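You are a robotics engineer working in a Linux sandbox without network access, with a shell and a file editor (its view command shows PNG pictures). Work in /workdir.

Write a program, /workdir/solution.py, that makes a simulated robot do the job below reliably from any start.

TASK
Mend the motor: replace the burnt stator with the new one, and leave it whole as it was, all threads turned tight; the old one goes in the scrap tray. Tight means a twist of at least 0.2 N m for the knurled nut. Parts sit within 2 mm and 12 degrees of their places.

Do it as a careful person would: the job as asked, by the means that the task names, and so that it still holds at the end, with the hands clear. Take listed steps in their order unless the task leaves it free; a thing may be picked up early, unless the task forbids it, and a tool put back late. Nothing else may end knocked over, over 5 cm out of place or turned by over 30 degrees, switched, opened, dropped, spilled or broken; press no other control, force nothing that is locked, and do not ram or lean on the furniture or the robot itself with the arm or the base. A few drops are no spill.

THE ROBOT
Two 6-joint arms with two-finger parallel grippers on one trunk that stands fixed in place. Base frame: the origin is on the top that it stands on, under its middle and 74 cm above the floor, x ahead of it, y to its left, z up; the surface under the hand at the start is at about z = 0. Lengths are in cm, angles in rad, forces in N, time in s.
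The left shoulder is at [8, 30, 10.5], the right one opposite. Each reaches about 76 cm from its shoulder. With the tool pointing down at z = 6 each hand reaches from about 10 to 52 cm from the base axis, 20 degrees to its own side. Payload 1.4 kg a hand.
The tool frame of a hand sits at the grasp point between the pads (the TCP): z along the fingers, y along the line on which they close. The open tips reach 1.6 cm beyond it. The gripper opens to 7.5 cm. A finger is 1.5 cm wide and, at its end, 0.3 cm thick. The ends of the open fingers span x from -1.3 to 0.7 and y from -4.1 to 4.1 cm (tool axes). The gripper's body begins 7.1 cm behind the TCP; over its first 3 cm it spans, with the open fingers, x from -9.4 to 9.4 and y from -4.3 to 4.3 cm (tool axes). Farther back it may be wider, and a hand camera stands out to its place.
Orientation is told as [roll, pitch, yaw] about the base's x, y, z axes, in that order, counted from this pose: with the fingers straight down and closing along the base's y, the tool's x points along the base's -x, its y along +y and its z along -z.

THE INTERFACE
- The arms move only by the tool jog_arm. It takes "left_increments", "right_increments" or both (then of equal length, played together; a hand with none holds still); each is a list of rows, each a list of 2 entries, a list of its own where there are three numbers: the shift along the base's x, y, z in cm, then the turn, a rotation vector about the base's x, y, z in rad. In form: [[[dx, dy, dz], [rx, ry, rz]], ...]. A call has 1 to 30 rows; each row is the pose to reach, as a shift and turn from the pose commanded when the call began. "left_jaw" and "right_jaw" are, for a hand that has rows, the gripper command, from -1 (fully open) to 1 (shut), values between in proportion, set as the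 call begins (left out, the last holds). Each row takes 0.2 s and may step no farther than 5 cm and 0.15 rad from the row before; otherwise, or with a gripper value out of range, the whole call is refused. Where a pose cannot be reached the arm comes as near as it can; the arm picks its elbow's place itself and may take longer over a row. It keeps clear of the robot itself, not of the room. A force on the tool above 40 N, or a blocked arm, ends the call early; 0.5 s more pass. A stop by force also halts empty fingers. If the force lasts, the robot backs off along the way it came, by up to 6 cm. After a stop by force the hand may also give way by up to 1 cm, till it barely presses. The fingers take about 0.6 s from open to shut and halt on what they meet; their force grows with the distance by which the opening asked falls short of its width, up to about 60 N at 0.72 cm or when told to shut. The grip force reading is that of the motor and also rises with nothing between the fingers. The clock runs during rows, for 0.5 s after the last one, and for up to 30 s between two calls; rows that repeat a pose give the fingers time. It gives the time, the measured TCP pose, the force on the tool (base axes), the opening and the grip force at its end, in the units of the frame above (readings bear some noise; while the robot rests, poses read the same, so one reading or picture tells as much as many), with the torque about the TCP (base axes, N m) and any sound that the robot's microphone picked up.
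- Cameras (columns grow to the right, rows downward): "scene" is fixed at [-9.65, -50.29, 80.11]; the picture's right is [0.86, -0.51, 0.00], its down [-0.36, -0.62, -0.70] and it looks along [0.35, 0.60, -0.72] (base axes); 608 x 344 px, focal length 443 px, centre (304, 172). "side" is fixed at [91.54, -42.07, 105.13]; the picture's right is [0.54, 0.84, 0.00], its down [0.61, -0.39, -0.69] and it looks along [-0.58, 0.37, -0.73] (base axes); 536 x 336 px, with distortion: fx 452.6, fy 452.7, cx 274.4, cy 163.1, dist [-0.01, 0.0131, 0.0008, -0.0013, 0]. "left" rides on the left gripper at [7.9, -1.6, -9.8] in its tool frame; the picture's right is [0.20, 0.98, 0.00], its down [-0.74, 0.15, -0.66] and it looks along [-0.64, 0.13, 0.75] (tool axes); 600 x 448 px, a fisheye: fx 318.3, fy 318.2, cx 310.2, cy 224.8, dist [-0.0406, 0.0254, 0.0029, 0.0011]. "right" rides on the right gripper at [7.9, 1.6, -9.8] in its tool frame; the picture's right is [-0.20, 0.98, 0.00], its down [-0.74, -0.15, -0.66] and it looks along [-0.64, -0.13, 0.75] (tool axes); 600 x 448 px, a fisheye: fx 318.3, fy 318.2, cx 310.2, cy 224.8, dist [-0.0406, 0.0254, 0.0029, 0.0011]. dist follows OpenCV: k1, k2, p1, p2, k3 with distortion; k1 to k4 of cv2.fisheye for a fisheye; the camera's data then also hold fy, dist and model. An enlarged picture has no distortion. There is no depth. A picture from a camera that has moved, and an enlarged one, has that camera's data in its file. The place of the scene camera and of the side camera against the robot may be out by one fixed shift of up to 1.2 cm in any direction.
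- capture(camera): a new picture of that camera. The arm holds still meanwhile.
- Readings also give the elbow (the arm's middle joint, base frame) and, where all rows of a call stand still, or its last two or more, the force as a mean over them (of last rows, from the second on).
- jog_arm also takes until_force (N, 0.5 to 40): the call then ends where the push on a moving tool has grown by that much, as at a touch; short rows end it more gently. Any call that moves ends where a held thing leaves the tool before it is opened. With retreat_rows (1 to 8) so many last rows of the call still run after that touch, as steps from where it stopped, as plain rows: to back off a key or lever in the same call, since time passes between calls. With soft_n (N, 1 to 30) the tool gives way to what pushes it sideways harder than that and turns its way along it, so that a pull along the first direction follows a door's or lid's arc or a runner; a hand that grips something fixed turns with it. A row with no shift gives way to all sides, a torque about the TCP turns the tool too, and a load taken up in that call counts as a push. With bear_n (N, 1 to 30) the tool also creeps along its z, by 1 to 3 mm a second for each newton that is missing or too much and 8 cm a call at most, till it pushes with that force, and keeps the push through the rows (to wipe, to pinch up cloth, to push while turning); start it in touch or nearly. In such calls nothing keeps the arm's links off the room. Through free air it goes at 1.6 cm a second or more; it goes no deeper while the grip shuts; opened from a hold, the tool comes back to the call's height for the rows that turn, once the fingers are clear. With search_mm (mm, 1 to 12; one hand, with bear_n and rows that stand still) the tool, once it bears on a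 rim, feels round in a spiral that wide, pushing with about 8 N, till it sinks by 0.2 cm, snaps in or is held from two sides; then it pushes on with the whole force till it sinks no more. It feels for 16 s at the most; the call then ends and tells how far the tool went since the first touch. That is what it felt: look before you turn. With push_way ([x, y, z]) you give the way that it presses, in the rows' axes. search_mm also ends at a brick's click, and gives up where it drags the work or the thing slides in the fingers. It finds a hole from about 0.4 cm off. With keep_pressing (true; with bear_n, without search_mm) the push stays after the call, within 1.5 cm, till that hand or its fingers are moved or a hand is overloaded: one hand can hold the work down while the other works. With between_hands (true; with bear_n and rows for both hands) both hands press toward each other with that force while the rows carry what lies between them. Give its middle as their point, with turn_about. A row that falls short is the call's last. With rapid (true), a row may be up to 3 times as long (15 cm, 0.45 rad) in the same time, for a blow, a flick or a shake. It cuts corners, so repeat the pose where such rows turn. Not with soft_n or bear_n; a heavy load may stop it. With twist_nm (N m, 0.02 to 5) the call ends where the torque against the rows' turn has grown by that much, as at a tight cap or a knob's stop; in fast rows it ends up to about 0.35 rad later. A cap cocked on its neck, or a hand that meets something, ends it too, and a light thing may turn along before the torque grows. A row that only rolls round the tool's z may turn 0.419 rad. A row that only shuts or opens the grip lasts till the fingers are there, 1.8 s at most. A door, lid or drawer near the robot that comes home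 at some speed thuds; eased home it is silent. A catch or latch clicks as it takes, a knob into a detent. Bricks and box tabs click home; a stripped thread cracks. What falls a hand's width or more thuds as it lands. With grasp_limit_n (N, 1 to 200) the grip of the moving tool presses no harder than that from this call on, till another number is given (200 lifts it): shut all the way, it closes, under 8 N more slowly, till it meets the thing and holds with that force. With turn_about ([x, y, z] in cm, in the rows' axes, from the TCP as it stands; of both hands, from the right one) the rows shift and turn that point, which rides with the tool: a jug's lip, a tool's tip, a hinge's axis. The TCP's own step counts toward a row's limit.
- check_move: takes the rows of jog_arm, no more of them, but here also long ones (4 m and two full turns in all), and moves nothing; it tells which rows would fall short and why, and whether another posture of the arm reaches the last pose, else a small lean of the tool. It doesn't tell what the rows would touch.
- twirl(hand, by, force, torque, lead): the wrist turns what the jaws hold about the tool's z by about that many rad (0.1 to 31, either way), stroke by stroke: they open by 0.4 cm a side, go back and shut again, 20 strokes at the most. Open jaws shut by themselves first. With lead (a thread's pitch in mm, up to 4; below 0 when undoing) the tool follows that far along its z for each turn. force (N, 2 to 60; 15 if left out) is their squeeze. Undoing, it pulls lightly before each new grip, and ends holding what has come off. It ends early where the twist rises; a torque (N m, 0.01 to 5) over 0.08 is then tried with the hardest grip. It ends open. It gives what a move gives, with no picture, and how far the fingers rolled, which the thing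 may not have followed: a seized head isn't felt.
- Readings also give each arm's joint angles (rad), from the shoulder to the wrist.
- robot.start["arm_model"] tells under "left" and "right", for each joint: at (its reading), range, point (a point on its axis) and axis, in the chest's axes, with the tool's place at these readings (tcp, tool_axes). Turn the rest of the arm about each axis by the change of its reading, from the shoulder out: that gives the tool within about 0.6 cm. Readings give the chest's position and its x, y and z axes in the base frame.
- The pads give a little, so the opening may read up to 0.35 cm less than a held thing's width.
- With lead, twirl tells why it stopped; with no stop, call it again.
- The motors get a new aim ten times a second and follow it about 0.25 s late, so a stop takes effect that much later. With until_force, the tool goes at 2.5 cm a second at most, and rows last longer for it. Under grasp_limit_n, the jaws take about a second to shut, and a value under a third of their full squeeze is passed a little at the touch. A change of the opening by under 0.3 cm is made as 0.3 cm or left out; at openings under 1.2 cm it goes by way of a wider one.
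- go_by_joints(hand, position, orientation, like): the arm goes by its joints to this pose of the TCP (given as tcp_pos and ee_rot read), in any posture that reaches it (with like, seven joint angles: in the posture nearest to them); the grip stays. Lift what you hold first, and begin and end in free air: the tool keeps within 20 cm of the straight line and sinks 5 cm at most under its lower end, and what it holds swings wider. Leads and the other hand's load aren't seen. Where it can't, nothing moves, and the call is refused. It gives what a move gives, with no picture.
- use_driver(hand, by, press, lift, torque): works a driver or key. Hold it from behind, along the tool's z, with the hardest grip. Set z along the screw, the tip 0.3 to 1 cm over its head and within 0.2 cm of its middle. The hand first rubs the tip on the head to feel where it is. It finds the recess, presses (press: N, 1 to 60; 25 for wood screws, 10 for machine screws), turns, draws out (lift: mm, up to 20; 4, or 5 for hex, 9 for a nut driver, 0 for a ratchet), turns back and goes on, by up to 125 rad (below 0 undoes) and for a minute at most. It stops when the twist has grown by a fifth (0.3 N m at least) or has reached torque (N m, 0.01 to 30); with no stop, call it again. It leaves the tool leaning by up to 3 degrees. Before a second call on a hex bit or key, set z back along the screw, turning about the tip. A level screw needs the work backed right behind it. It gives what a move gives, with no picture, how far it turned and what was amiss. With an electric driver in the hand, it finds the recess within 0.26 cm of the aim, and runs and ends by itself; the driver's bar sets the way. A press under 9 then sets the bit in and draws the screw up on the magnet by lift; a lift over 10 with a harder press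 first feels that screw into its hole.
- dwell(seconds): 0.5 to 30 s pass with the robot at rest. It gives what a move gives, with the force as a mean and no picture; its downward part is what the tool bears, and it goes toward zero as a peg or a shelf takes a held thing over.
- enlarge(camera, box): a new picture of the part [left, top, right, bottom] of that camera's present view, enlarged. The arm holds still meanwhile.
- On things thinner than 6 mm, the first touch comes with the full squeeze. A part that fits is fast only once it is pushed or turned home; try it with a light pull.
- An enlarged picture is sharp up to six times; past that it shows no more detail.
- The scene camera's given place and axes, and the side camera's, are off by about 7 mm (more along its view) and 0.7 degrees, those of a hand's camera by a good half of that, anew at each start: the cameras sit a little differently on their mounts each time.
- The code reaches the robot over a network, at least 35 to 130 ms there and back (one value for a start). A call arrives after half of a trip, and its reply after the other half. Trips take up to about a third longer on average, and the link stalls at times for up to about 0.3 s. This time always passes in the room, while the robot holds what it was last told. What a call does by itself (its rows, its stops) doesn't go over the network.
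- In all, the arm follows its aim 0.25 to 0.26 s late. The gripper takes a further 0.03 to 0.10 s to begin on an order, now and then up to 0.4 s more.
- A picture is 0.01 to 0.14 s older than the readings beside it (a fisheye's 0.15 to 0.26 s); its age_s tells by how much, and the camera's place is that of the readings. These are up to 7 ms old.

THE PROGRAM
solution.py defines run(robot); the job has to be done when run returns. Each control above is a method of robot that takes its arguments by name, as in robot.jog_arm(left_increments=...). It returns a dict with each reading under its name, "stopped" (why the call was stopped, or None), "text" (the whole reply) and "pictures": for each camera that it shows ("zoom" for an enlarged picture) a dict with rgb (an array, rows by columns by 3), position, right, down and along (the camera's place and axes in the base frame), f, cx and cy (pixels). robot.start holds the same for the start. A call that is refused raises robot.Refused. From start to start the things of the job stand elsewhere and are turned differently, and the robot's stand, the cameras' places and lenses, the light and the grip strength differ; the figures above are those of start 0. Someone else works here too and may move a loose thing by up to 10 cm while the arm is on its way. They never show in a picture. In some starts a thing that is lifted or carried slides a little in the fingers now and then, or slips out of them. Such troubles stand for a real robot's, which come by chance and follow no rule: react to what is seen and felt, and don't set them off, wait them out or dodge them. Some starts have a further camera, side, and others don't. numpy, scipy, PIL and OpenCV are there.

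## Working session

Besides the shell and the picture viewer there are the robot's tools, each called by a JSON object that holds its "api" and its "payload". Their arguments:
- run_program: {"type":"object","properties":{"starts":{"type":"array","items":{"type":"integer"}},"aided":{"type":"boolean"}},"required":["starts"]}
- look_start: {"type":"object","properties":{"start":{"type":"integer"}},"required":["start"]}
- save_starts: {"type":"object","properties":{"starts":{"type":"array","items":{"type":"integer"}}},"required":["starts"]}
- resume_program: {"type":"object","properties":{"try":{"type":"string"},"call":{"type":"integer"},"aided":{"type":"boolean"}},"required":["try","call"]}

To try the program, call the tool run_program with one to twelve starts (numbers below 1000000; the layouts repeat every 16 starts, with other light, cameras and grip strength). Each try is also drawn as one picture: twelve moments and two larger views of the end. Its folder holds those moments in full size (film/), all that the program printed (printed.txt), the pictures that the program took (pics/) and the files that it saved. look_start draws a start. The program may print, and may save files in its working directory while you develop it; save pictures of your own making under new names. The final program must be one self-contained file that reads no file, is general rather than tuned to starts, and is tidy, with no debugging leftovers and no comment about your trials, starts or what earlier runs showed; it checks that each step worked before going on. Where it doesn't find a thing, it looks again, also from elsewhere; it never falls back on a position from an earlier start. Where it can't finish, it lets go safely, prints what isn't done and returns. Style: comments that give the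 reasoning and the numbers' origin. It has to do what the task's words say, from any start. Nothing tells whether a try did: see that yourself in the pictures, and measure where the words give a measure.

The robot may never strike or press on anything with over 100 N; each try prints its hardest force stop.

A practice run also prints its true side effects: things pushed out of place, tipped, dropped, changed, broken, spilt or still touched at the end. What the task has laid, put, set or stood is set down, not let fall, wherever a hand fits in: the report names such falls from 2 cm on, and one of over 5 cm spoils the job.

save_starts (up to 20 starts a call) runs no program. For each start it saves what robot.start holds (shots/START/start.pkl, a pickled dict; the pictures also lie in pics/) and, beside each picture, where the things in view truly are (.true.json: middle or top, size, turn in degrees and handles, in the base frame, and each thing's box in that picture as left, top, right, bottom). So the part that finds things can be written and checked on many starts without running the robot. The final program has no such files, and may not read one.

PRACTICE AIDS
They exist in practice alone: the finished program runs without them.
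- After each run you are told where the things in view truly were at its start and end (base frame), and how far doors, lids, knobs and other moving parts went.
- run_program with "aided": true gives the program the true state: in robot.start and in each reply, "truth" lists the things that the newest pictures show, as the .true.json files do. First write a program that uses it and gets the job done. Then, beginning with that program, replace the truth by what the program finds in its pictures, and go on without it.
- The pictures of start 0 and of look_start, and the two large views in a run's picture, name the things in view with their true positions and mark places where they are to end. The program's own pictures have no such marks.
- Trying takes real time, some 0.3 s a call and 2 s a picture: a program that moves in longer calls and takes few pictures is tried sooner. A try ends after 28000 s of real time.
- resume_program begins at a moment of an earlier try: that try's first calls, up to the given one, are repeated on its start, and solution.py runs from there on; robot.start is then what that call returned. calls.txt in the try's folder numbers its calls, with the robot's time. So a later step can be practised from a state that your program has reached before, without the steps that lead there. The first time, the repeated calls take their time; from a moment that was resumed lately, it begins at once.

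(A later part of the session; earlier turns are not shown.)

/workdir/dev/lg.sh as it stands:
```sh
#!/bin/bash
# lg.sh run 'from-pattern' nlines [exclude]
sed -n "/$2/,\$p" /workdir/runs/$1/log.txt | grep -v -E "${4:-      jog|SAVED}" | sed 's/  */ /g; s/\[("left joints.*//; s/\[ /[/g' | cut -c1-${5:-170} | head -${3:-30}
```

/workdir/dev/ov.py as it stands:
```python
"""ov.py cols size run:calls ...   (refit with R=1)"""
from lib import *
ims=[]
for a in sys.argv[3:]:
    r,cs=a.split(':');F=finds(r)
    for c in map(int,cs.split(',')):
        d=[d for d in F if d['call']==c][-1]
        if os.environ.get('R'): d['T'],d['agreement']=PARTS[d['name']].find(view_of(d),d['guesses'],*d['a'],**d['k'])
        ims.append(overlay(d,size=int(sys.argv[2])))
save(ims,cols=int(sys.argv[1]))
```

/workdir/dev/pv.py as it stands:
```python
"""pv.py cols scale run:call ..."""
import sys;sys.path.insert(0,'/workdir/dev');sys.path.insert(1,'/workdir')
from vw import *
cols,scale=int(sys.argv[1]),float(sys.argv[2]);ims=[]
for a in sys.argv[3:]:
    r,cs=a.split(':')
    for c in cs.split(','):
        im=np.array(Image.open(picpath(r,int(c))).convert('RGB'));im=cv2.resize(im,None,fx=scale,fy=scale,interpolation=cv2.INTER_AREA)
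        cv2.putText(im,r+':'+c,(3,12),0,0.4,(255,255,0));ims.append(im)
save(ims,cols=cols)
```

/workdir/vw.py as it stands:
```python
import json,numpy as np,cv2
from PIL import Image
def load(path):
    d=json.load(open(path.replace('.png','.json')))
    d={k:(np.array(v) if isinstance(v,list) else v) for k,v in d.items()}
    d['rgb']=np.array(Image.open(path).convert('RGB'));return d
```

```bash
cd /workdir/dev; for s in 3 7 13 2; do echo == $s; awk '/LAID/{p=1} /PUT ON|START NUT|STEP put on the new/{p=0} p' ../runs/024_start$s/log.txt | grep -E "LAID|MISSING|SLIPPED|PICK|SET|SEEK|down|STEP see" | sed 's/  */ /g; s/\[ /[/g; s/^\[\([0-9]*\) [0-9]*s\]/\1/; s/ stator//; s/| true.* t/t/' | cut -c1-60 | tr '\n' ';' | sed 's/;\([0-9]* LAID\)/\n\1/g' | cut -c1-700; echo; done
```

```text
== 3
411 LAID lay new True t90
587 LAID lean spacer True t90;587 PICK spacer left (6, 0.17) [34.14 10.97 1.3 ];589 SEEK spacer [34.14 10.97 1.3 ];653 MISSING spacer;653 SEEK spacer [34.14 10.97 1.3 ];662 PICK spacer right (0, 0.6) [34.08 10.15 0.31];683 SET spacer right [26. -4. 0.];696 down 0.15 0.62;700 PICK spacer left (5, 0.17) [25.93 -3.66 0.3 ]
775 LAID lay bell True t90;775 PICK bell left (3, 0.17) [31.05 47.79 3.27];777 SEEK bell [31.05 47.79 3.27];818 MISSING bell;818 SEEK bell [31.05 47.79 3.27];826 PICK bell left (0, 0.6) [28.16 47.22 0.06];840 SET bell left [26. 50. 0.];853 down -0.27 0.44;857 PICK bell left (7, 0.17) [25.22 50.63 -0. ]
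944 LAID lay collar True t90;944 PICK collar left (5, 0.17) [33.87 40.14 2.41];946 SEEK collar [33.87 40.14 2.41];991 MISSING collar;991 SEEK collar [33.87 40.14 2.41];993 PICK collar left (0, 0.6) [33.55 39.46 0.23];1007 SET collar left [34. 40. 0.];1021 down -0.36 0.59;1025 PICK collar left (7, 0.17) [33.99 40.22 -0.16]
1113 LAID lay nut True t90;1113 PICK nut left (0, 0.17) [34.01 38.27 2.21];1115 SEEK nut [34.01 38.27 2.21];1161 MISSING nut;1161 SEEK nut [34.01 38.27 2.21];1163 PICK nut left (0, 0.6) [33.84 37.91 -0.25];1178 SET nut left [34. 38. 0.];1192 down -0.53 0.48;1196 PICK nut left (0, 0.17) [33.87 38.29 -0.15];

== 7
401 LAID lean new True t21
620 LAID lay spacer True t180;620 PICK spacer left (7, 0.17) [26.28 15.59 2.22];622 SEEK spacer [26.28 15.59 2.22];624 PICK spacer left (5, 0.17) [24.95 17.66 -0.06]
811 LAID lean collar True t39;811 PICK collar left (5, 0.17) [32.28 0.44 1.3 ];813 SEEK collar [32.28 0.44 1.3 ];876 MISSING collar;876 SEEK collar [32.28 0.44 1.3 ];878 PICK collar right (0, 0.5) [31.99 0.68 -0.1 ];897 SET collar right [26. -6. 0.];910 down -0.37 0.41;914 PICK collar left (7, 0.17) [26.19 -5.41 -0.23];934 SET collar left [32. 30. 0.];947 down -0.30 0.57;951 PICK collar left (5, 0.17) [31.88 30.07 -0.1 ]
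1021 LAID lay nut True t90;1021 PICK nut left (8, 0.17) [29.51 22.87 2.28];1023 SEEK nut [29.51 22.87 2.28];1081 MISSING nut;1081 SEEK nut [29.51 22.87 2.28];1091 PICK nut left (0, 0.6) [28.16 24.2 -0.49];1105 SET nut left [30. 24. 0.];1118 down -0.44 0.51;1122 PICK nut left (0, 0.17) [29.98 24.4 -0.12];

== 13
331 LAID lay burnt True t90;334 PICK burnt right (3, 0.17) [22.54 6.12 2.89];336 SEEK burnt [22.54 6.12 2.89];421 MISSING burnt;421 SEEK burnt [22.54 6.12 2.89];430 PICK burnt left (0, 0.6) [22.98 8.28 -0.47];433 PICK burnt left (0, 0.6) [22.34 6.81 0.21];443 SET burnt left [22. 56. 0.];459 down -0.51 0.41;468 PICK burnt left (6, 0.17) [21.9 56.58 -0.33];479 SET burnt left [22. 6. 0.];492 down 0.26 0.53;496 PICK burnt right (10, 0.17) [21.96 5.99 0.48];501 SEEK burnt [21.96 5.99 0.48];503 PICK burnt right (10, 0.17) [23.39 7.77 0.05];519 SLIPPED burnt slipped out of the fingers;520 SEEK burnt [23.46 7.64 3.46];525 PICK burnt right (10, 0.17) [23.34 7.4 0.19];544 SET burnt right [23.4 -7.8 0.
754 LAID lay bell True t90;754 PICK bell left (7, 0.17) [27.7 51.99 3.14];757 SEEK bell [27.7 51.99 3.14];795 MISSING bell;795 SEEK bell [27.7 51.99 3.14];803 PICK bell left (0, 0.6) [26.41 51.57 0.07];816 SET bell left [28. 52. 0.];829 down -0.45 0.45;833 PICK bell left (7, 0.17) [27.38 52.72 -0.04]
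954 LAID lay collar False t0;954 PICK collar left (6, 0.17) [31.68 43.8 0.04];

== 2
387 LAID lay new True t90
639 LAID lay bell False t0;639 PICK bell left (5, 0.17) [27.61 48.12 0.27]
730 LAID lay collar True t90;730 PICK collar left (5, 0.17) [33.07 40.05 2.47];732 SEEK collar [33.07 40.05 2.47];779 MISSING collar;779 SEEK collar [33.07 40.05 2.47];782 PICK collar right (0, 0.6) [47.38 -44.44 -0.42];784 SEEK collar [47.38 -44.44 -0.42];
```

```bash
cd /workdir/dev; for s in 3 7 2; do awk '/LAID.*new/{p=1} /PUT ON/{p=0} p' ../runs/024_start$s/log.txt | grep -E "LAID|MISSING|SLIPPED|PICK|SET|SEEK|down" | sed 's/  */ /g; s/\[ /[/g; s/^\[\([0-9]*\) [0-9]*s\]/\1/; s/ stator//; s/| true.* t/t/' | cut -c1-60 | tr '\n' ';' | cut -c1-700; echo; done; ./lg.sh 024_start2 'MISSING collar' 24; python3 ov.py 1 10 024_start2:781 2>/dev/null; python3 pv.py 3 0.6 024_start2:780,781,782,784,786,787
```

```text
411 LAID lay new True t90;411 PICK new left (8, 0.17) [13.82 58.44 2.9 ];414 SEEK new [13.82 58.44 2.9 ];458 MISSING new;458 SEEK new [13.82 58.44 2.9 ];466 PICK new left (0, 0.6) [14.13 57.22 0.18];480 SET new left [14. 58. 0.];494 down -0.19 0.56;498 PICK new left (6, 0.17) [13.42 58.19 0.04];

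401 LAID lean new True t21;401 PICK new left (8, 0.17) [37.96 15.98 1.3 ];403 SEEK new [37.96 15.98 1.3 ];452 MISSING new;452 SEEK new [37.96 15.98 1.3 ];467 PICK new left (0, 0.33) [38.2 15.63 -0.58];474 SEEK new [37.42 15.91 -0.29];477 PICK new left (0, 0.5) [37.44 15.76 -0.25];483 SEEK new [37.3 15.6 -0.68];487 PICK new left (0, 0.33) [37.4 15.81 -0.15];503 SET new left [28. 52. 0.];520 down -0.94 0.45;524 PICK new left (7, 0.17) [28.66 52.3 0.04];

387 LAID lay new True t90;387 PICK new left (5, 0.17) [32.35 7.23 3.1 ];390 SEEK new [32.35 7.23 3.1 ];434 MISSING new;434 SEEK new [32.35 7.23 3.1 ];442 PICK new left (0, 0.6) [33.1 10.38 -0.14];456 SET new left [14. 58. 0.];467 down 0.55 0.54;471 PICK new left (8, 0.17) [13.53 57.85 0.75];

[779 1037s] MISSING collar
[779 1037s] SEEK collar [33.07 40.05 2.47]
[781 1037s] fallen 0.66 88.84
[781 1037s] look collar 0.56 [40.12 -45.59 0.1 ] [73.83 0. ] | true [32.3, 39.1] z-0.00 y-13.0 t90
[782 1037s] fallen 0.74 92.77
[782 1037s] look collar 0.64 [47.38 -44.44 -0.42] [-89.68 0. ] | true [32.3, 39.1] z-0.02 y-13.0 t90
[782 1037s] PICK collar right (0, 0.6) [47.38 -44.44 -0.42]
[784 1045s] fallen 0.27 92.44
[784 1045s] look collar 0.17 [48.15 -43.41 -0.77] [-89.68 0. ] | true [32.3, 39.1] z-0.02 y-13.0 t90
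[784 1045s] SEEK collar [47.38 -44.44 -0.42]
[786 1045s] fallen 0.76 55.80
[786 1045s] look collar 0.66 [48.6 -44.44 -0.01] [90.43 0. ] | true [32.3, 39.1] z-0.03 y-13.0 t90
[786 1045s] Traceback (most recent call last):
 File "solution.py", line 1791, in run
 steps[0][1]()
 ~~~~~~~~~~~^^
 File "solution.py", line 1506, in persist
 remedy(part)
 ~~~~~~^^^^^^
 File "solution.py", line 1480, in stand_up
 hand, _, _ = grip = self.best_grip(fallen, steep)
 ~~~~~~~~~~~~~~^^^^^^^^^^^^^^^
 File "solution.py", line 1317, in best_grip
 raise Trouble("the %s lies where no hand gets at it" % part.name)Traceback (most recent call last):
  File "/workdir/dev/pv.py", line 8, in <module>
    im=np.array(Image.open(picpath(r,int(c))).convert('RGB'));im=cv2.resize(im,None,fx=scale,fy=scale,interpolation=cv2.INTER_AREA)
                           ~~~~~~~^^^^^^^^^^
  File "/workdir/dev/vw.py", line 27, in picpath
    return pics[calls.index(call)]
                ~~~~~~~~~~~^^^^^^
ValueError: 787 is not in list
```

View /workdir/pics/a.png

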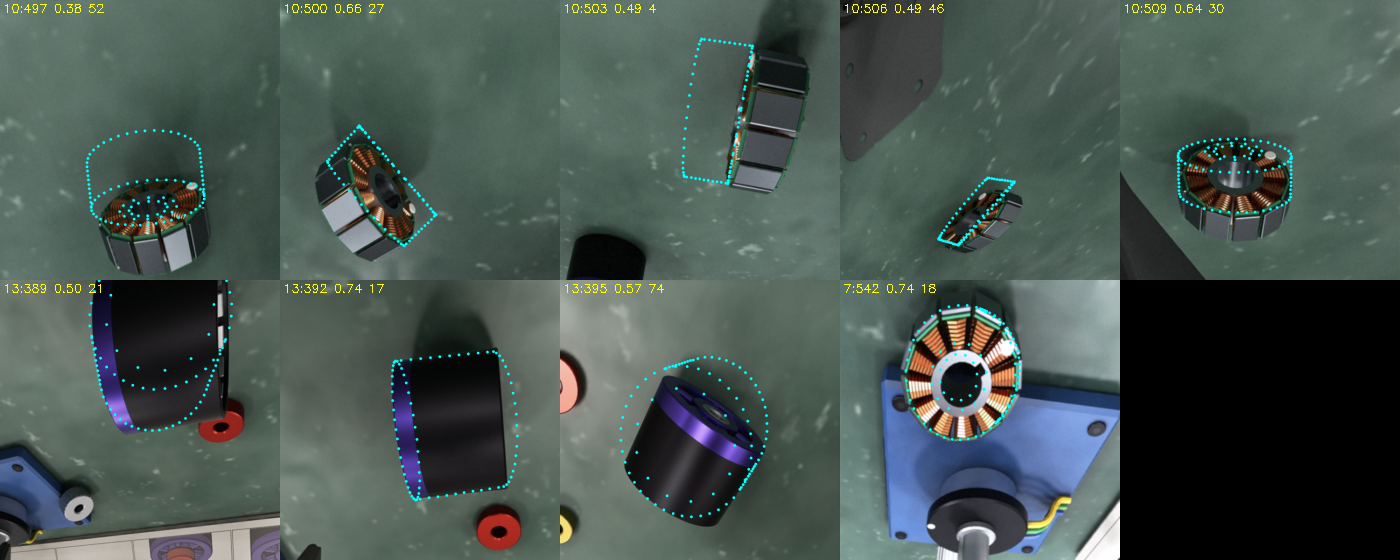

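```bash
cd /workdir/dev; python3 pv.py 4 0.55 024_start2:780,782,785,786 024_start7:467,469,473,474 ; ./lg.sh 024_start7 '467 .*PICK new' 26 | cut -c1-150
```

```text
[467 628s] PICK new stator left (0, 0.33) [38.2 15.63 -0.58]
[469 633s] fallen 0.91 25.30
[469 633s] look new stator 0.81 [37.42 15.91 -0.29] [-106.99 0. ] | true [38.0, 15.9] z-0.12 y111.0 t21
[474 638s] fallen 0.63 25.12
[474 638s] look new stator 0.53 [37.51 14.93 -1.03] [-106.99 0. ] | true [38.0, 15.9] z-0.12 y111.0 t21
[474 638s] SEEK new stator [37.42 15.91 -0.29]
[477 639s] fallen 0.88 25.83
[477 639s] look new stator 0.78 [37.44 15.76 -0.25] [-106.99 0. ] | true [38.0, 15.9] z-0.14 y111.0 t21
[477 639s] PICK new stator left (0, 0.5) [37.44 15.76 -0.25]
[479 641s] fallen 0.70 26.13
[479 641s] look new stator 0.60 [37.3 15.6 -0.68] [-106.99 0. ] | true [38.0, 15.9] z-0.14 y111.0 t21
[483 645s] fallen 0.68 25.54
[483 645s] look new stator 0.58 [37.51 14.99 -0.8 ] [-106.99 0. ] | true [38.0, 15.9] z-0.14 y111.0 t21
[483 645s] SEEK new stator [37.3 15.6 -0.68]
[487 648s] fallen 0.82 16.67
[487 648s] look new stator 0.72 [37.4 15.81 -0.15] [-85.12 0. ] | true [38.0, 15.9] z0.16 y111.0 t21
[487 648s] PICK new stator left (0, 0.33) [37.4 15.81 -0.15]
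[489 651s] fallen 0.84 17.02
[489 651s] look new stator 0.74 [37.61 15.7 -0.04] [-85.12 0. ] | true [38.0, 15.9] z0.15 y111.0 t21
[494 655s] fallen 0.73 17.12
[494 655s] look new stator 0.63 [37.81 15.66 -0.01] [-85.12 0. ] | true [38.0, 15.9] z0.14 y111.0 t21
[503 665s] SET new stator left [28. 52. 0.]
[506 672s] inspect new stator 0.27 [0.27 0.28 -0.04] [5.75 1.21 105.88] [27.9 52.51 4.79] | true [27.8, 51.7] z4.80 y-134.0 t22
[507 672s] inspect new stator 0.33 [2.46 0.16 1.66] [-34.28 42.38 -74.47] [26.66 51.68 2.45] | true [27.8, 51.7] z4.80 y-134.0 t22
[520 682s] down -0.94 0.45
[524 685s] look new stator 0.91 [28.66 52.3 0.04] [132.65 0.2 ] | true [28.5, 52.0] z0.00 y-137.0 t0Traceback (most recent call last):
  File "/workdir/dev/pv.py", line 8, in <module>
    im=np.array(Image.open(picpath(r,int(c))).convert('RGB'));im=cv2.resize(im,None,fx=scale,fy=scale,interpolation=cv2.INTER_AREA)
                           ~~~~~~~^^^^^^^^^^
  File "/workdir/dev/vw.py", line 27, in picpath
    return pics[calls.index(call)]
                ~~~~~~~~~~~^^^^^^
ValueError: 473 is not in list
```

View /workdir/pics/a.png

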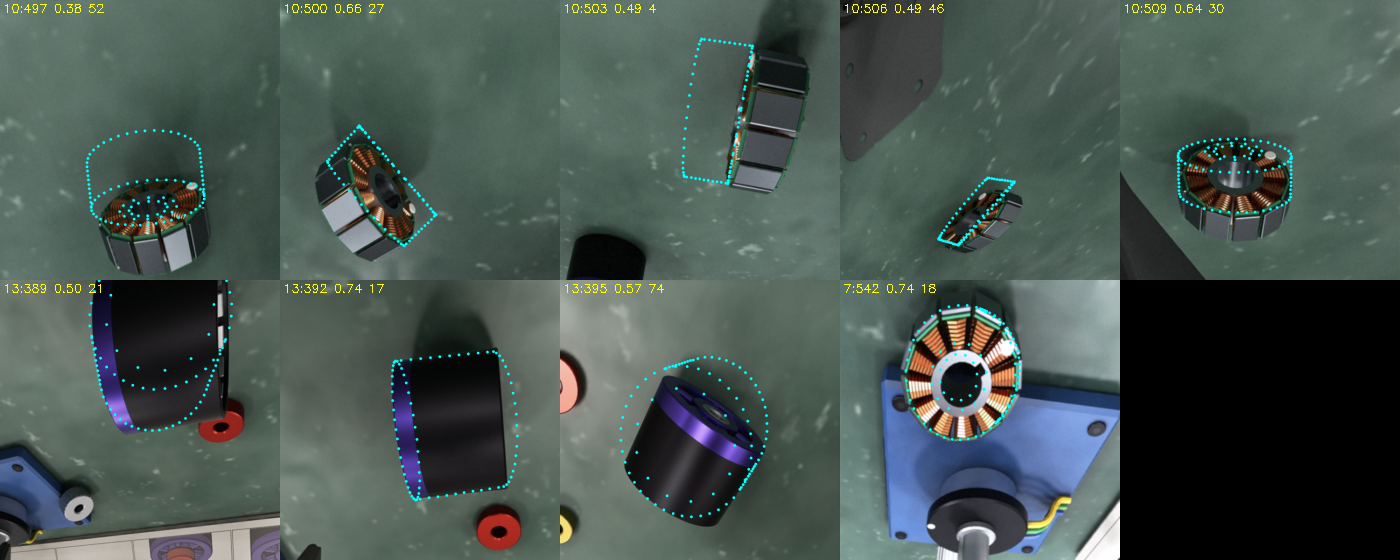

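```bash
cd /workdir/dev; sed -i 's/^cols,scale=/os.path.exists("\/workdir\/pics\/a.png") and os.remove("\/workdir\/pics\/a.png")\ncols,scale=/; s/^from vw import \*/from vw import *;import os/' pv.py; python3 pv.py 4 0.55 024_start2:780,782,785,786 024_start7:469,474,483,494
```

```text
(no output)
```

View /workdir/pics/a.png

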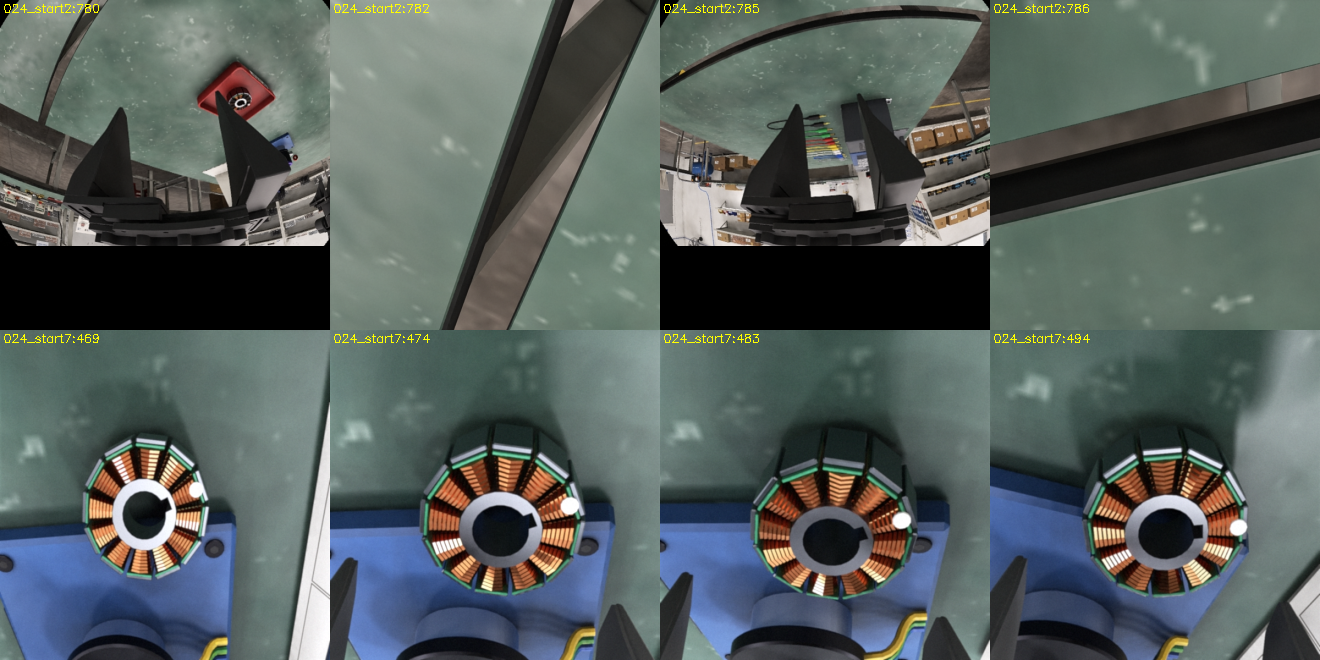

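```bash
cd /workdir/dev; wc -l src/*; cat src/00* 2>/dev/null; cat src/10_geom.py src/20_view.py
```

```text
   81 src/10_geom.py
  234 src/20_view.py
  268 src/25_models.py
  190 src/27_bench.py
  203 src/30_hand.py
  286 src/40_look.py
  227 src/50_handle.py
  311 src/60_job.py
 1800 total
from collections import namedtuple
from copy import copy
from functools import lru_cache, partial
from itertools import product

import cv2
import numpy as np
from scipy.spatial.transform import Rotation

UP = np.array([0.0, 0.0, 1.0])
DOWN = np.diag([-1.0, 1.0, -1.0])  # the tool's axes at roll = pitch = yaw = 0


def rot(v):
    return Rotation.from_rotvec(np.asarray(v, float)).as_matrix()


def rotvec(R):
    return Rotation.from_matrix(R).as_rotvec()


def spin(angle):
    c, s = np.cos(angle), np.sin(angle)
    return np.array([[c, -s, 0], [s, c, 0], [0, 0, 1.0]])


def unit(v):
    return v / np.maximum(np.linalg.norm(v, axis=-1, keepdims=True), 1e-12)


def wrap(angle):
    return (angle + np.pi) % (2 * np.pi) - np.pi


def heading(v):
    return np.arctan2(v[1], v[0])


def apart(a, b):
    """Distance on the table."""
    return np.linalg.norm(np.asarray(a)[..., :2] - np.asarray(b)[..., :2], axis=-1)


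class Pose:
    """A rigid motion; calling it maps points."""

    def __init__(self, R=None, p=(0, 0, 0)):
        self.R = np.eye(3) if R is None else np.array(R, float)
        self.p = np.array(p, float)

    def __matmul__(self, other):
        return Pose(self.R @ other.R, self.R @ other.p + self.p)

    def __call__(self, X):
        return np.asarray(X, float) @ self.R.T + self.p

    @property
    def inv(self):
        return Pose(self.R.T, -self.R.T @ self.p)

    @property
    def yaw(self):
        return wrap(heading(self.R[:, 1]) - np.pi / 2)

    @property
    def lean(self):
        return np.arccos(np.clip(self.R[2, 2], -1, 1))

    def upright(self):
        return Pose(spin(self.yaw), self.p)

    def raised(self, dz):
        return Pose(self.R, self.p + UP * dz)

    def moved(self, d):
        """Shifted by d[:3] and turned about its own origin by d[3:]."""
        return Pose(rot(d[3:]) @ self.R, self.p + d[:3])

    def to(self, other):
        """The d for which self.moved(d) is the other pose."""
        return np.r_[other.p - self.p, rotvec(other.R @ self.R.T)]


CHANNELS = {"light": (1 / 3, 1 / 3, 1 / 3), "b": (0, 0, 1), "blue": (0, -1, 1), "red": (1, -1, 0)}


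def tint(rgb):
    """Red and blue against green, as shares of the brightness."""
    return (rgb[..., [0, 2]] - rgb[..., 1:2]) / (rgb.mean(-1, keepdims=True) + 10)


class View:
    """A picture with its lens and the camera's pose in the base frame."""

    def __init__(self, pic):
        self.rgb = cv2.GaussianBlur(np.asarray(pic["rgb"], np.float32), (0, 0), 0.7)
        self.h, self.w = self.rgb.shape[:2]
        axes = np.column_stack([pic["right"], pic["down"], pic["along"]])
        self.pose = Pose(Rotation.from_matrix(axes).as_matrix(), pic["position"])
        self.f = np.array([pic["f"], pic.get("fy", pic["f"])], float)
        self.c = np.array([pic["cx"], pic["cy"]], float) - 0.5
        # The radial distortion of a fixed camera is under a pixel; only a fisheye's matters.
        self.k = np.array(pic["dist"], float) if pic.get("model") == "fisheye" else None
        self.mixes = {"rgb": self.rgb}
        self.clear = self.rgb.copy()  # the same with the robot's own fingers blacked out

    def shrunk(self, factor):
        """The same view with fewer pixels."""
        if factor > 0.9:
            return self
        small = copy(self)
        small.w, small.h = round(self.w * factor), round(self.h * factor)
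        factors = np.array([small.w / self.w, small.h / self.h])
        small.f, small.c = self.f * factors, (self.c + 0.5) * factors - 0.5
        small.rgb = small.clear = cv2.resize(self.rgb, (small.w, small.h), interpolation=cv2.INTER_AREA)
        small.mixes = {"rgb": small.rgb}
        return small

    def channel(self, name):
        if name not in self.mixes:
            self.mixes[name] = self.rgb @ np.array(CHANNELS[name], np.float32)
        return self.mixes[name]

    def stretch(self, angle):
        k, a = self.k, angle * angle
        return 1 + a * (k[0] + a * (k[1] + a * (k[2] + a * k[3])))

    def pix(self, X):
        """Pixels of points given in the camera's frame."""
        if self.k is None:
            return X[..., :2] / np.maximum(X[..., 2:], 1e-3) * self.f + self.c
        r = np.maximum(np.hypot(X[..., 0], X[..., 1]), 1e-9)
        angle = np.arctan2(r, X[..., 2])
        return X[..., :2] * (angle * self.stretch(angle) / r)[..., None] * self.f + self.c

    def rays(self, uv):
        """Unit rays of pixels, in the camera's frame."""
        xy = (np.asarray(uv, float) - self.c) / self.f
        if self.k is None:
            return unit(np.concatenate([xy, np.ones_like(xy[..., :1])], -1))
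        angle = r = np.maximum(np.linalg.norm(xy, axis=-1), 1e-9)
        for _ in range(8):
            angle = r / self.stretch(angle)
        return np.concatenate([xy * (np.sin(angle) / r)[..., None], np.cos(angle)[..., None]], -1)

    def inside(self, uv, margin=3):
        return ((uv > margin) & (uv < np.array([self.w, self.h]) - 1 - margin)).all(-1)

    def colours(self, X):
        """Colours at a table of points given in the camera's frame; black outside the picture."""
        uv = self.pix(X)
        return sample(self.clear, uv) * (self.inside(uv) & (X[..., 2] > 0))[..., None]

    def black_out(self, X):
        cv2.fillConvexPoly(self.clear, cv2.convexHull(self.pix(X).astype(np.int32)), (0, 0, 0))


def sample(image, uv):
    uv = uv.astype(np.float32)
    return cv2.remap(image, uv[..., 0], uv[..., 1], cv2.INTER_LINEAR, borderMode=cv2.BORDER_REPLICATE)


class Edge:
    """Points X with tangents D on a thing's outline. Seen from the camera the tangents run
    anticlockwise round it; sign tells whether the channel rises (+1) or falls (-1) outward."""

    def __init__(self, curve, channel="rgb", sign=0):
        self.X, self.D = curve
        self.channel, self.sign = channel, sign

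    def without(self, mask):
        return Edge((self.X[~mask], self.D[~mask]), self.channel, self.sign)

    def project(self, view, T):
        uv = view.pix(T(self.X))
        t = unit(view.pix(T(self.X + 0.01 * self.D)) - uv)
        return uv, np.c_[-t[:, 1], t[:, 0]]


def arc(r, z, n=48, mid=0.0, half=np.pi, centre=(0, 0)):
    a = mid + half * (2 * (np.arange(n) + 0.5) / n - 1)
    return (np.c_[centre[0] + r * np.cos(a), centre[1] + r * np.sin(a), np.full(n, float(z))],
            np.c_[-np.sin(a), np.cos(a), np.zeros(n)])


def line(a, b, n=16):
    a, b = np.array(a, float), np.array(b, float)
    return a + ((np.arange(n) + 0.5) / n)[:, None] * (b - a), np.tile(unit(b - a), (n, 1))


def behind(X, eye, r, z0, z1):
    """Which points an upright cylinder on the z axis hides from the eye."""
    d = eye - X
    dz = np.where(np.abs(d[:, 2]) < 1e-6, 1e-6, d[:, 2])
    ta, tb = (z0 - X[:, 2]) / dz, (z1 - X[:, 2]) / dz
    lo, hi = np.maximum(np.minimum(ta, tb), 0), np.minimum(np.maximum(ta, tb), 1)
    t = np.clip(-(X[:, :2] * d[:, :2]).sum(1) / np.maximum((d[:, :2] ** 2).sum(1), 1e-9), lo, hi)
    return (hi > lo) & (np.linalg.norm(X[:, :2] + t[:, None] * d[:, :2], axis=1) < r)


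def snap(view, edge, uv, normal, reach):
    """Offset along each normal to the best step in the edge's channel, and that step's height."""
    s = np.arange(-reach - 1, reach + 1.01, 0.5)
    profile = sample(view.channel(edge.channel), uv[:, None] + s[None, :, None] * normal[:, None])
    d = profile[:, 2:] - profile[:, :-2]
    d = np.linalg.norm(d, axis=2) / np.sqrt(3) if d.ndim == 3 else d * edge.sign if edge.sign else np.abs(d)
    s = s[1:-1]
    peak = (d[:, 1:-1] >= d[:, :-2]) & (d[:, 1:-1] > d[:, 2:])
    score = np.where(peak, d[:, 1:-1], 0) * np.exp(-0.5 * (s[1:-1] / reach) ** 2)
    rows, i = np.arange(len(uv)), score.argmax(1) + 1
    a, b, c = d[rows, i - 1], d[rows, i], d[rows, i + 1]
    return s[i] + np.clip(0.25 * (a - c) / np.minimum(a - 2 * b + c, -1e-9), -0.5, 0.5), score.max(1)


def slopes(view, channel, signed, blur):
    """Gradient directions, weighted 0..1 by strength; as doubled angles where the sign is open."""
    key = (channel, signed, blur)
    if key not in view.mixes:
        image = view.channel(channel)
        image = cv2.GaussianBlur(image, (0, 0), blur if signed else 1.0)
        gx, gy = cv2.Sobel(image, -1, 1, 0, scale=1 / 8), cv2.Sobel(image, -1, 0, 1, scale=1 / 8)
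        if signed:
            field = np.dstack([gx, gy]) / (np.hypot(gx, gy) + 3 / blur)[..., None]
        else:
            tensor = [np.atleast_3d(m).mean(2) for m in (gx * gx - gy * gy, 2 * gx * gy, gx * gx + gy * gy)]
            tensor = cv2.GaussianBlur(np.dstack(tensor), (0, 0), blur)
            field = tensor[..., :2] / (tensor[..., 2:] + 4 / blur)
        view.mixes[key] = field.astype(np.float32)
    return view.mixes[key]


def slide(view, edges, T, span, blur):
    """Slide a projected outline over the picture by up to span pixels. Gives the best match
    (0..1) and the pose swung about the camera so that it lies there."""
    steps = np.arange(-(span // blur), span // blur + 1) * blur
    total, count = np.zeros((len(steps), len(steps)), np.float32), 0
    edges = [e for e in edges if len(e.X)]
    for edge in edges:
        uv, n = edge.project(view, T)
        field = slopes(view, edge.channel, bool(edge.sign), blur)
        n = n * edge.sign if edge.sign else np.c_[n[:, 0] ** 2 - n[:, 1] ** 2, 2 * n[:, 0] * n[:, 1]]
        for (u, v), way in zip(np.rint(uv).astype(int), n.astype(np.float32)):
            cols, rows = u + steps, v + steps
            ci, ri = np.flatnonzero((cols >= 0) & (cols < view.w)), np.flatnonzero((rows >= 0) & (rows < view.h))
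            if len(ci) and len(ri):
                patch = field[rows[ri[0]]:rows[ri[-1]] + 1:blur, cols[ci[0]]:cols[ci[-1]] + 1:blur]
                total[ri[0]:ri[-1] + 1, ci[0]:ci[-1] + 1] += patch @ way
        count += len(uv)
    row, col = np.unravel_index(total.argmax(), total.shape)
    middle = np.mean([view.pix(T(e.X)).mean(0) for e in edges], axis=0)
    a, b = view.rays(middle), view.rays(middle + [steps[col], steps[row]])
    return total.max() / count, Pose(rot(np.cross(a, b))) @ T


def fit(view, outline, T, prior, reaches):
    """Refine a thing's pose T in the camera's frame until its outline lies on the picture's edges.
    outline(eye) gives the visible edges and prior(T) the departures from what is known otherwise,
    in standard deviations. Gives the pose and the share of the outline's points that agree."""
    for reach in reaches:
        edges = [e for e in outline(T.inv.p) if len(e.X)]
        X = np.vstack([e.X for e in edges])
        goal, normal, valid = [], [], []
        for edge in edges:
            uv, n = edge.project(view, T)
            offset, height = snap(view, edge, uv, n, reach)
            goal.append(uv + offset[:, None] * n)
            normal.append(n)
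            valid.append(view.inside(uv) & (height > 2.5))
        goal, normal, valid = np.vstack(goal), np.vstack(normal), np.concatenate(valid)

        def misses(P):
            # Neighbouring points err alike, so each counts as if it were good to 1.2 pixels only.
            return np.r_[((view.pix(P(X)) - goal) * normal).sum(1) / 1.2, prior(P)]

        for _ in range(4):
            r = misses(T)
            J = np.column_stack([(misses(T.moved(d)) - r) / 1e-4 for d in 1e-4 * np.eye(6)])
            w = np.ones(len(r))
            w[:len(X)] = valid / (1 + (r[:len(X)] / (0.2 * reach)) ** 2)
            T = T.moved(np.linalg.solve(J.T @ (w[:, None] * J) + 1e-3 * np.eye(6), -J.T @ (w * r)))
    return T, np.mean(valid & (np.abs(misses(T)[:len(X)]) < 0.9))


def about_one(reach, step):
    return 1 + np.arange(-round(reach / step), round(reach / step) + 1) * step


def match(view, outline, guesses, spread, sigma, scales=(1.0,), fine=False):
    """Find a thing that lies within spread (cm) of a guess across the view, and at one of these
    multiples of its distance. sigma is the doubt of its place (along its own axes), its lean and
    its turn about z."""
    def refined(starts, span, blur, reaches):
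        ranked = [slide(view, outline(T.inv.p), T, span, blur) + (guess,) for T, guess in starts]
        found = []
        for _, T, guess in sorted(ranked, key=lambda r: -r[0])[:4]:
            def prior(P):
                turn = rotvec(guess.R.T @ P.R)
                return np.r_[guess.inv(P.p) / sigma[0], turn[:2] / sigma[1], turn[2] / sigma[2]]

            found.append(fit(view, outline, T, prior, reaches) + (guess,))
        return max(found, key=lambda r: r[1])

    span = int(spread * view.f[0] / np.linalg.norm(guesses[0].p)) + 2
    blur = int(np.clip(span / 25, 1, 6))
    T, agreement, guess = refined([(Pose(g.R, g.p * scale), g) for g in guesses for scale in scales],
                                  span, blur, (2 * blur + 3, blur + 3, 3, 2, 2))
    if fine:
        # One edge of a chamfer is easily taken for the other, which is an error of up to 6 % in size.
        # So all distances are tried round the one on this line of sight that suits the guess best.
        ray, aim = guess.R.T @ T.p / sigma[0], guess.R.T @ guess.p / sigma[0]
        scales = ray @ aim / (ray @ ray) * about_one(0.07, 0.01)
        middle = T(np.vstack([e.X for e in outline(T.inv.p)]).mean(0))
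        starts = [(Pose(guess.R @ spin((guess.inv @ T).yaw), T.p + (scale - 1) * middle), guess) for scale in scales]
        T, agreement, _ = refined(starts, 12, 1, (3, 2, 2))
    return T, agreement
```

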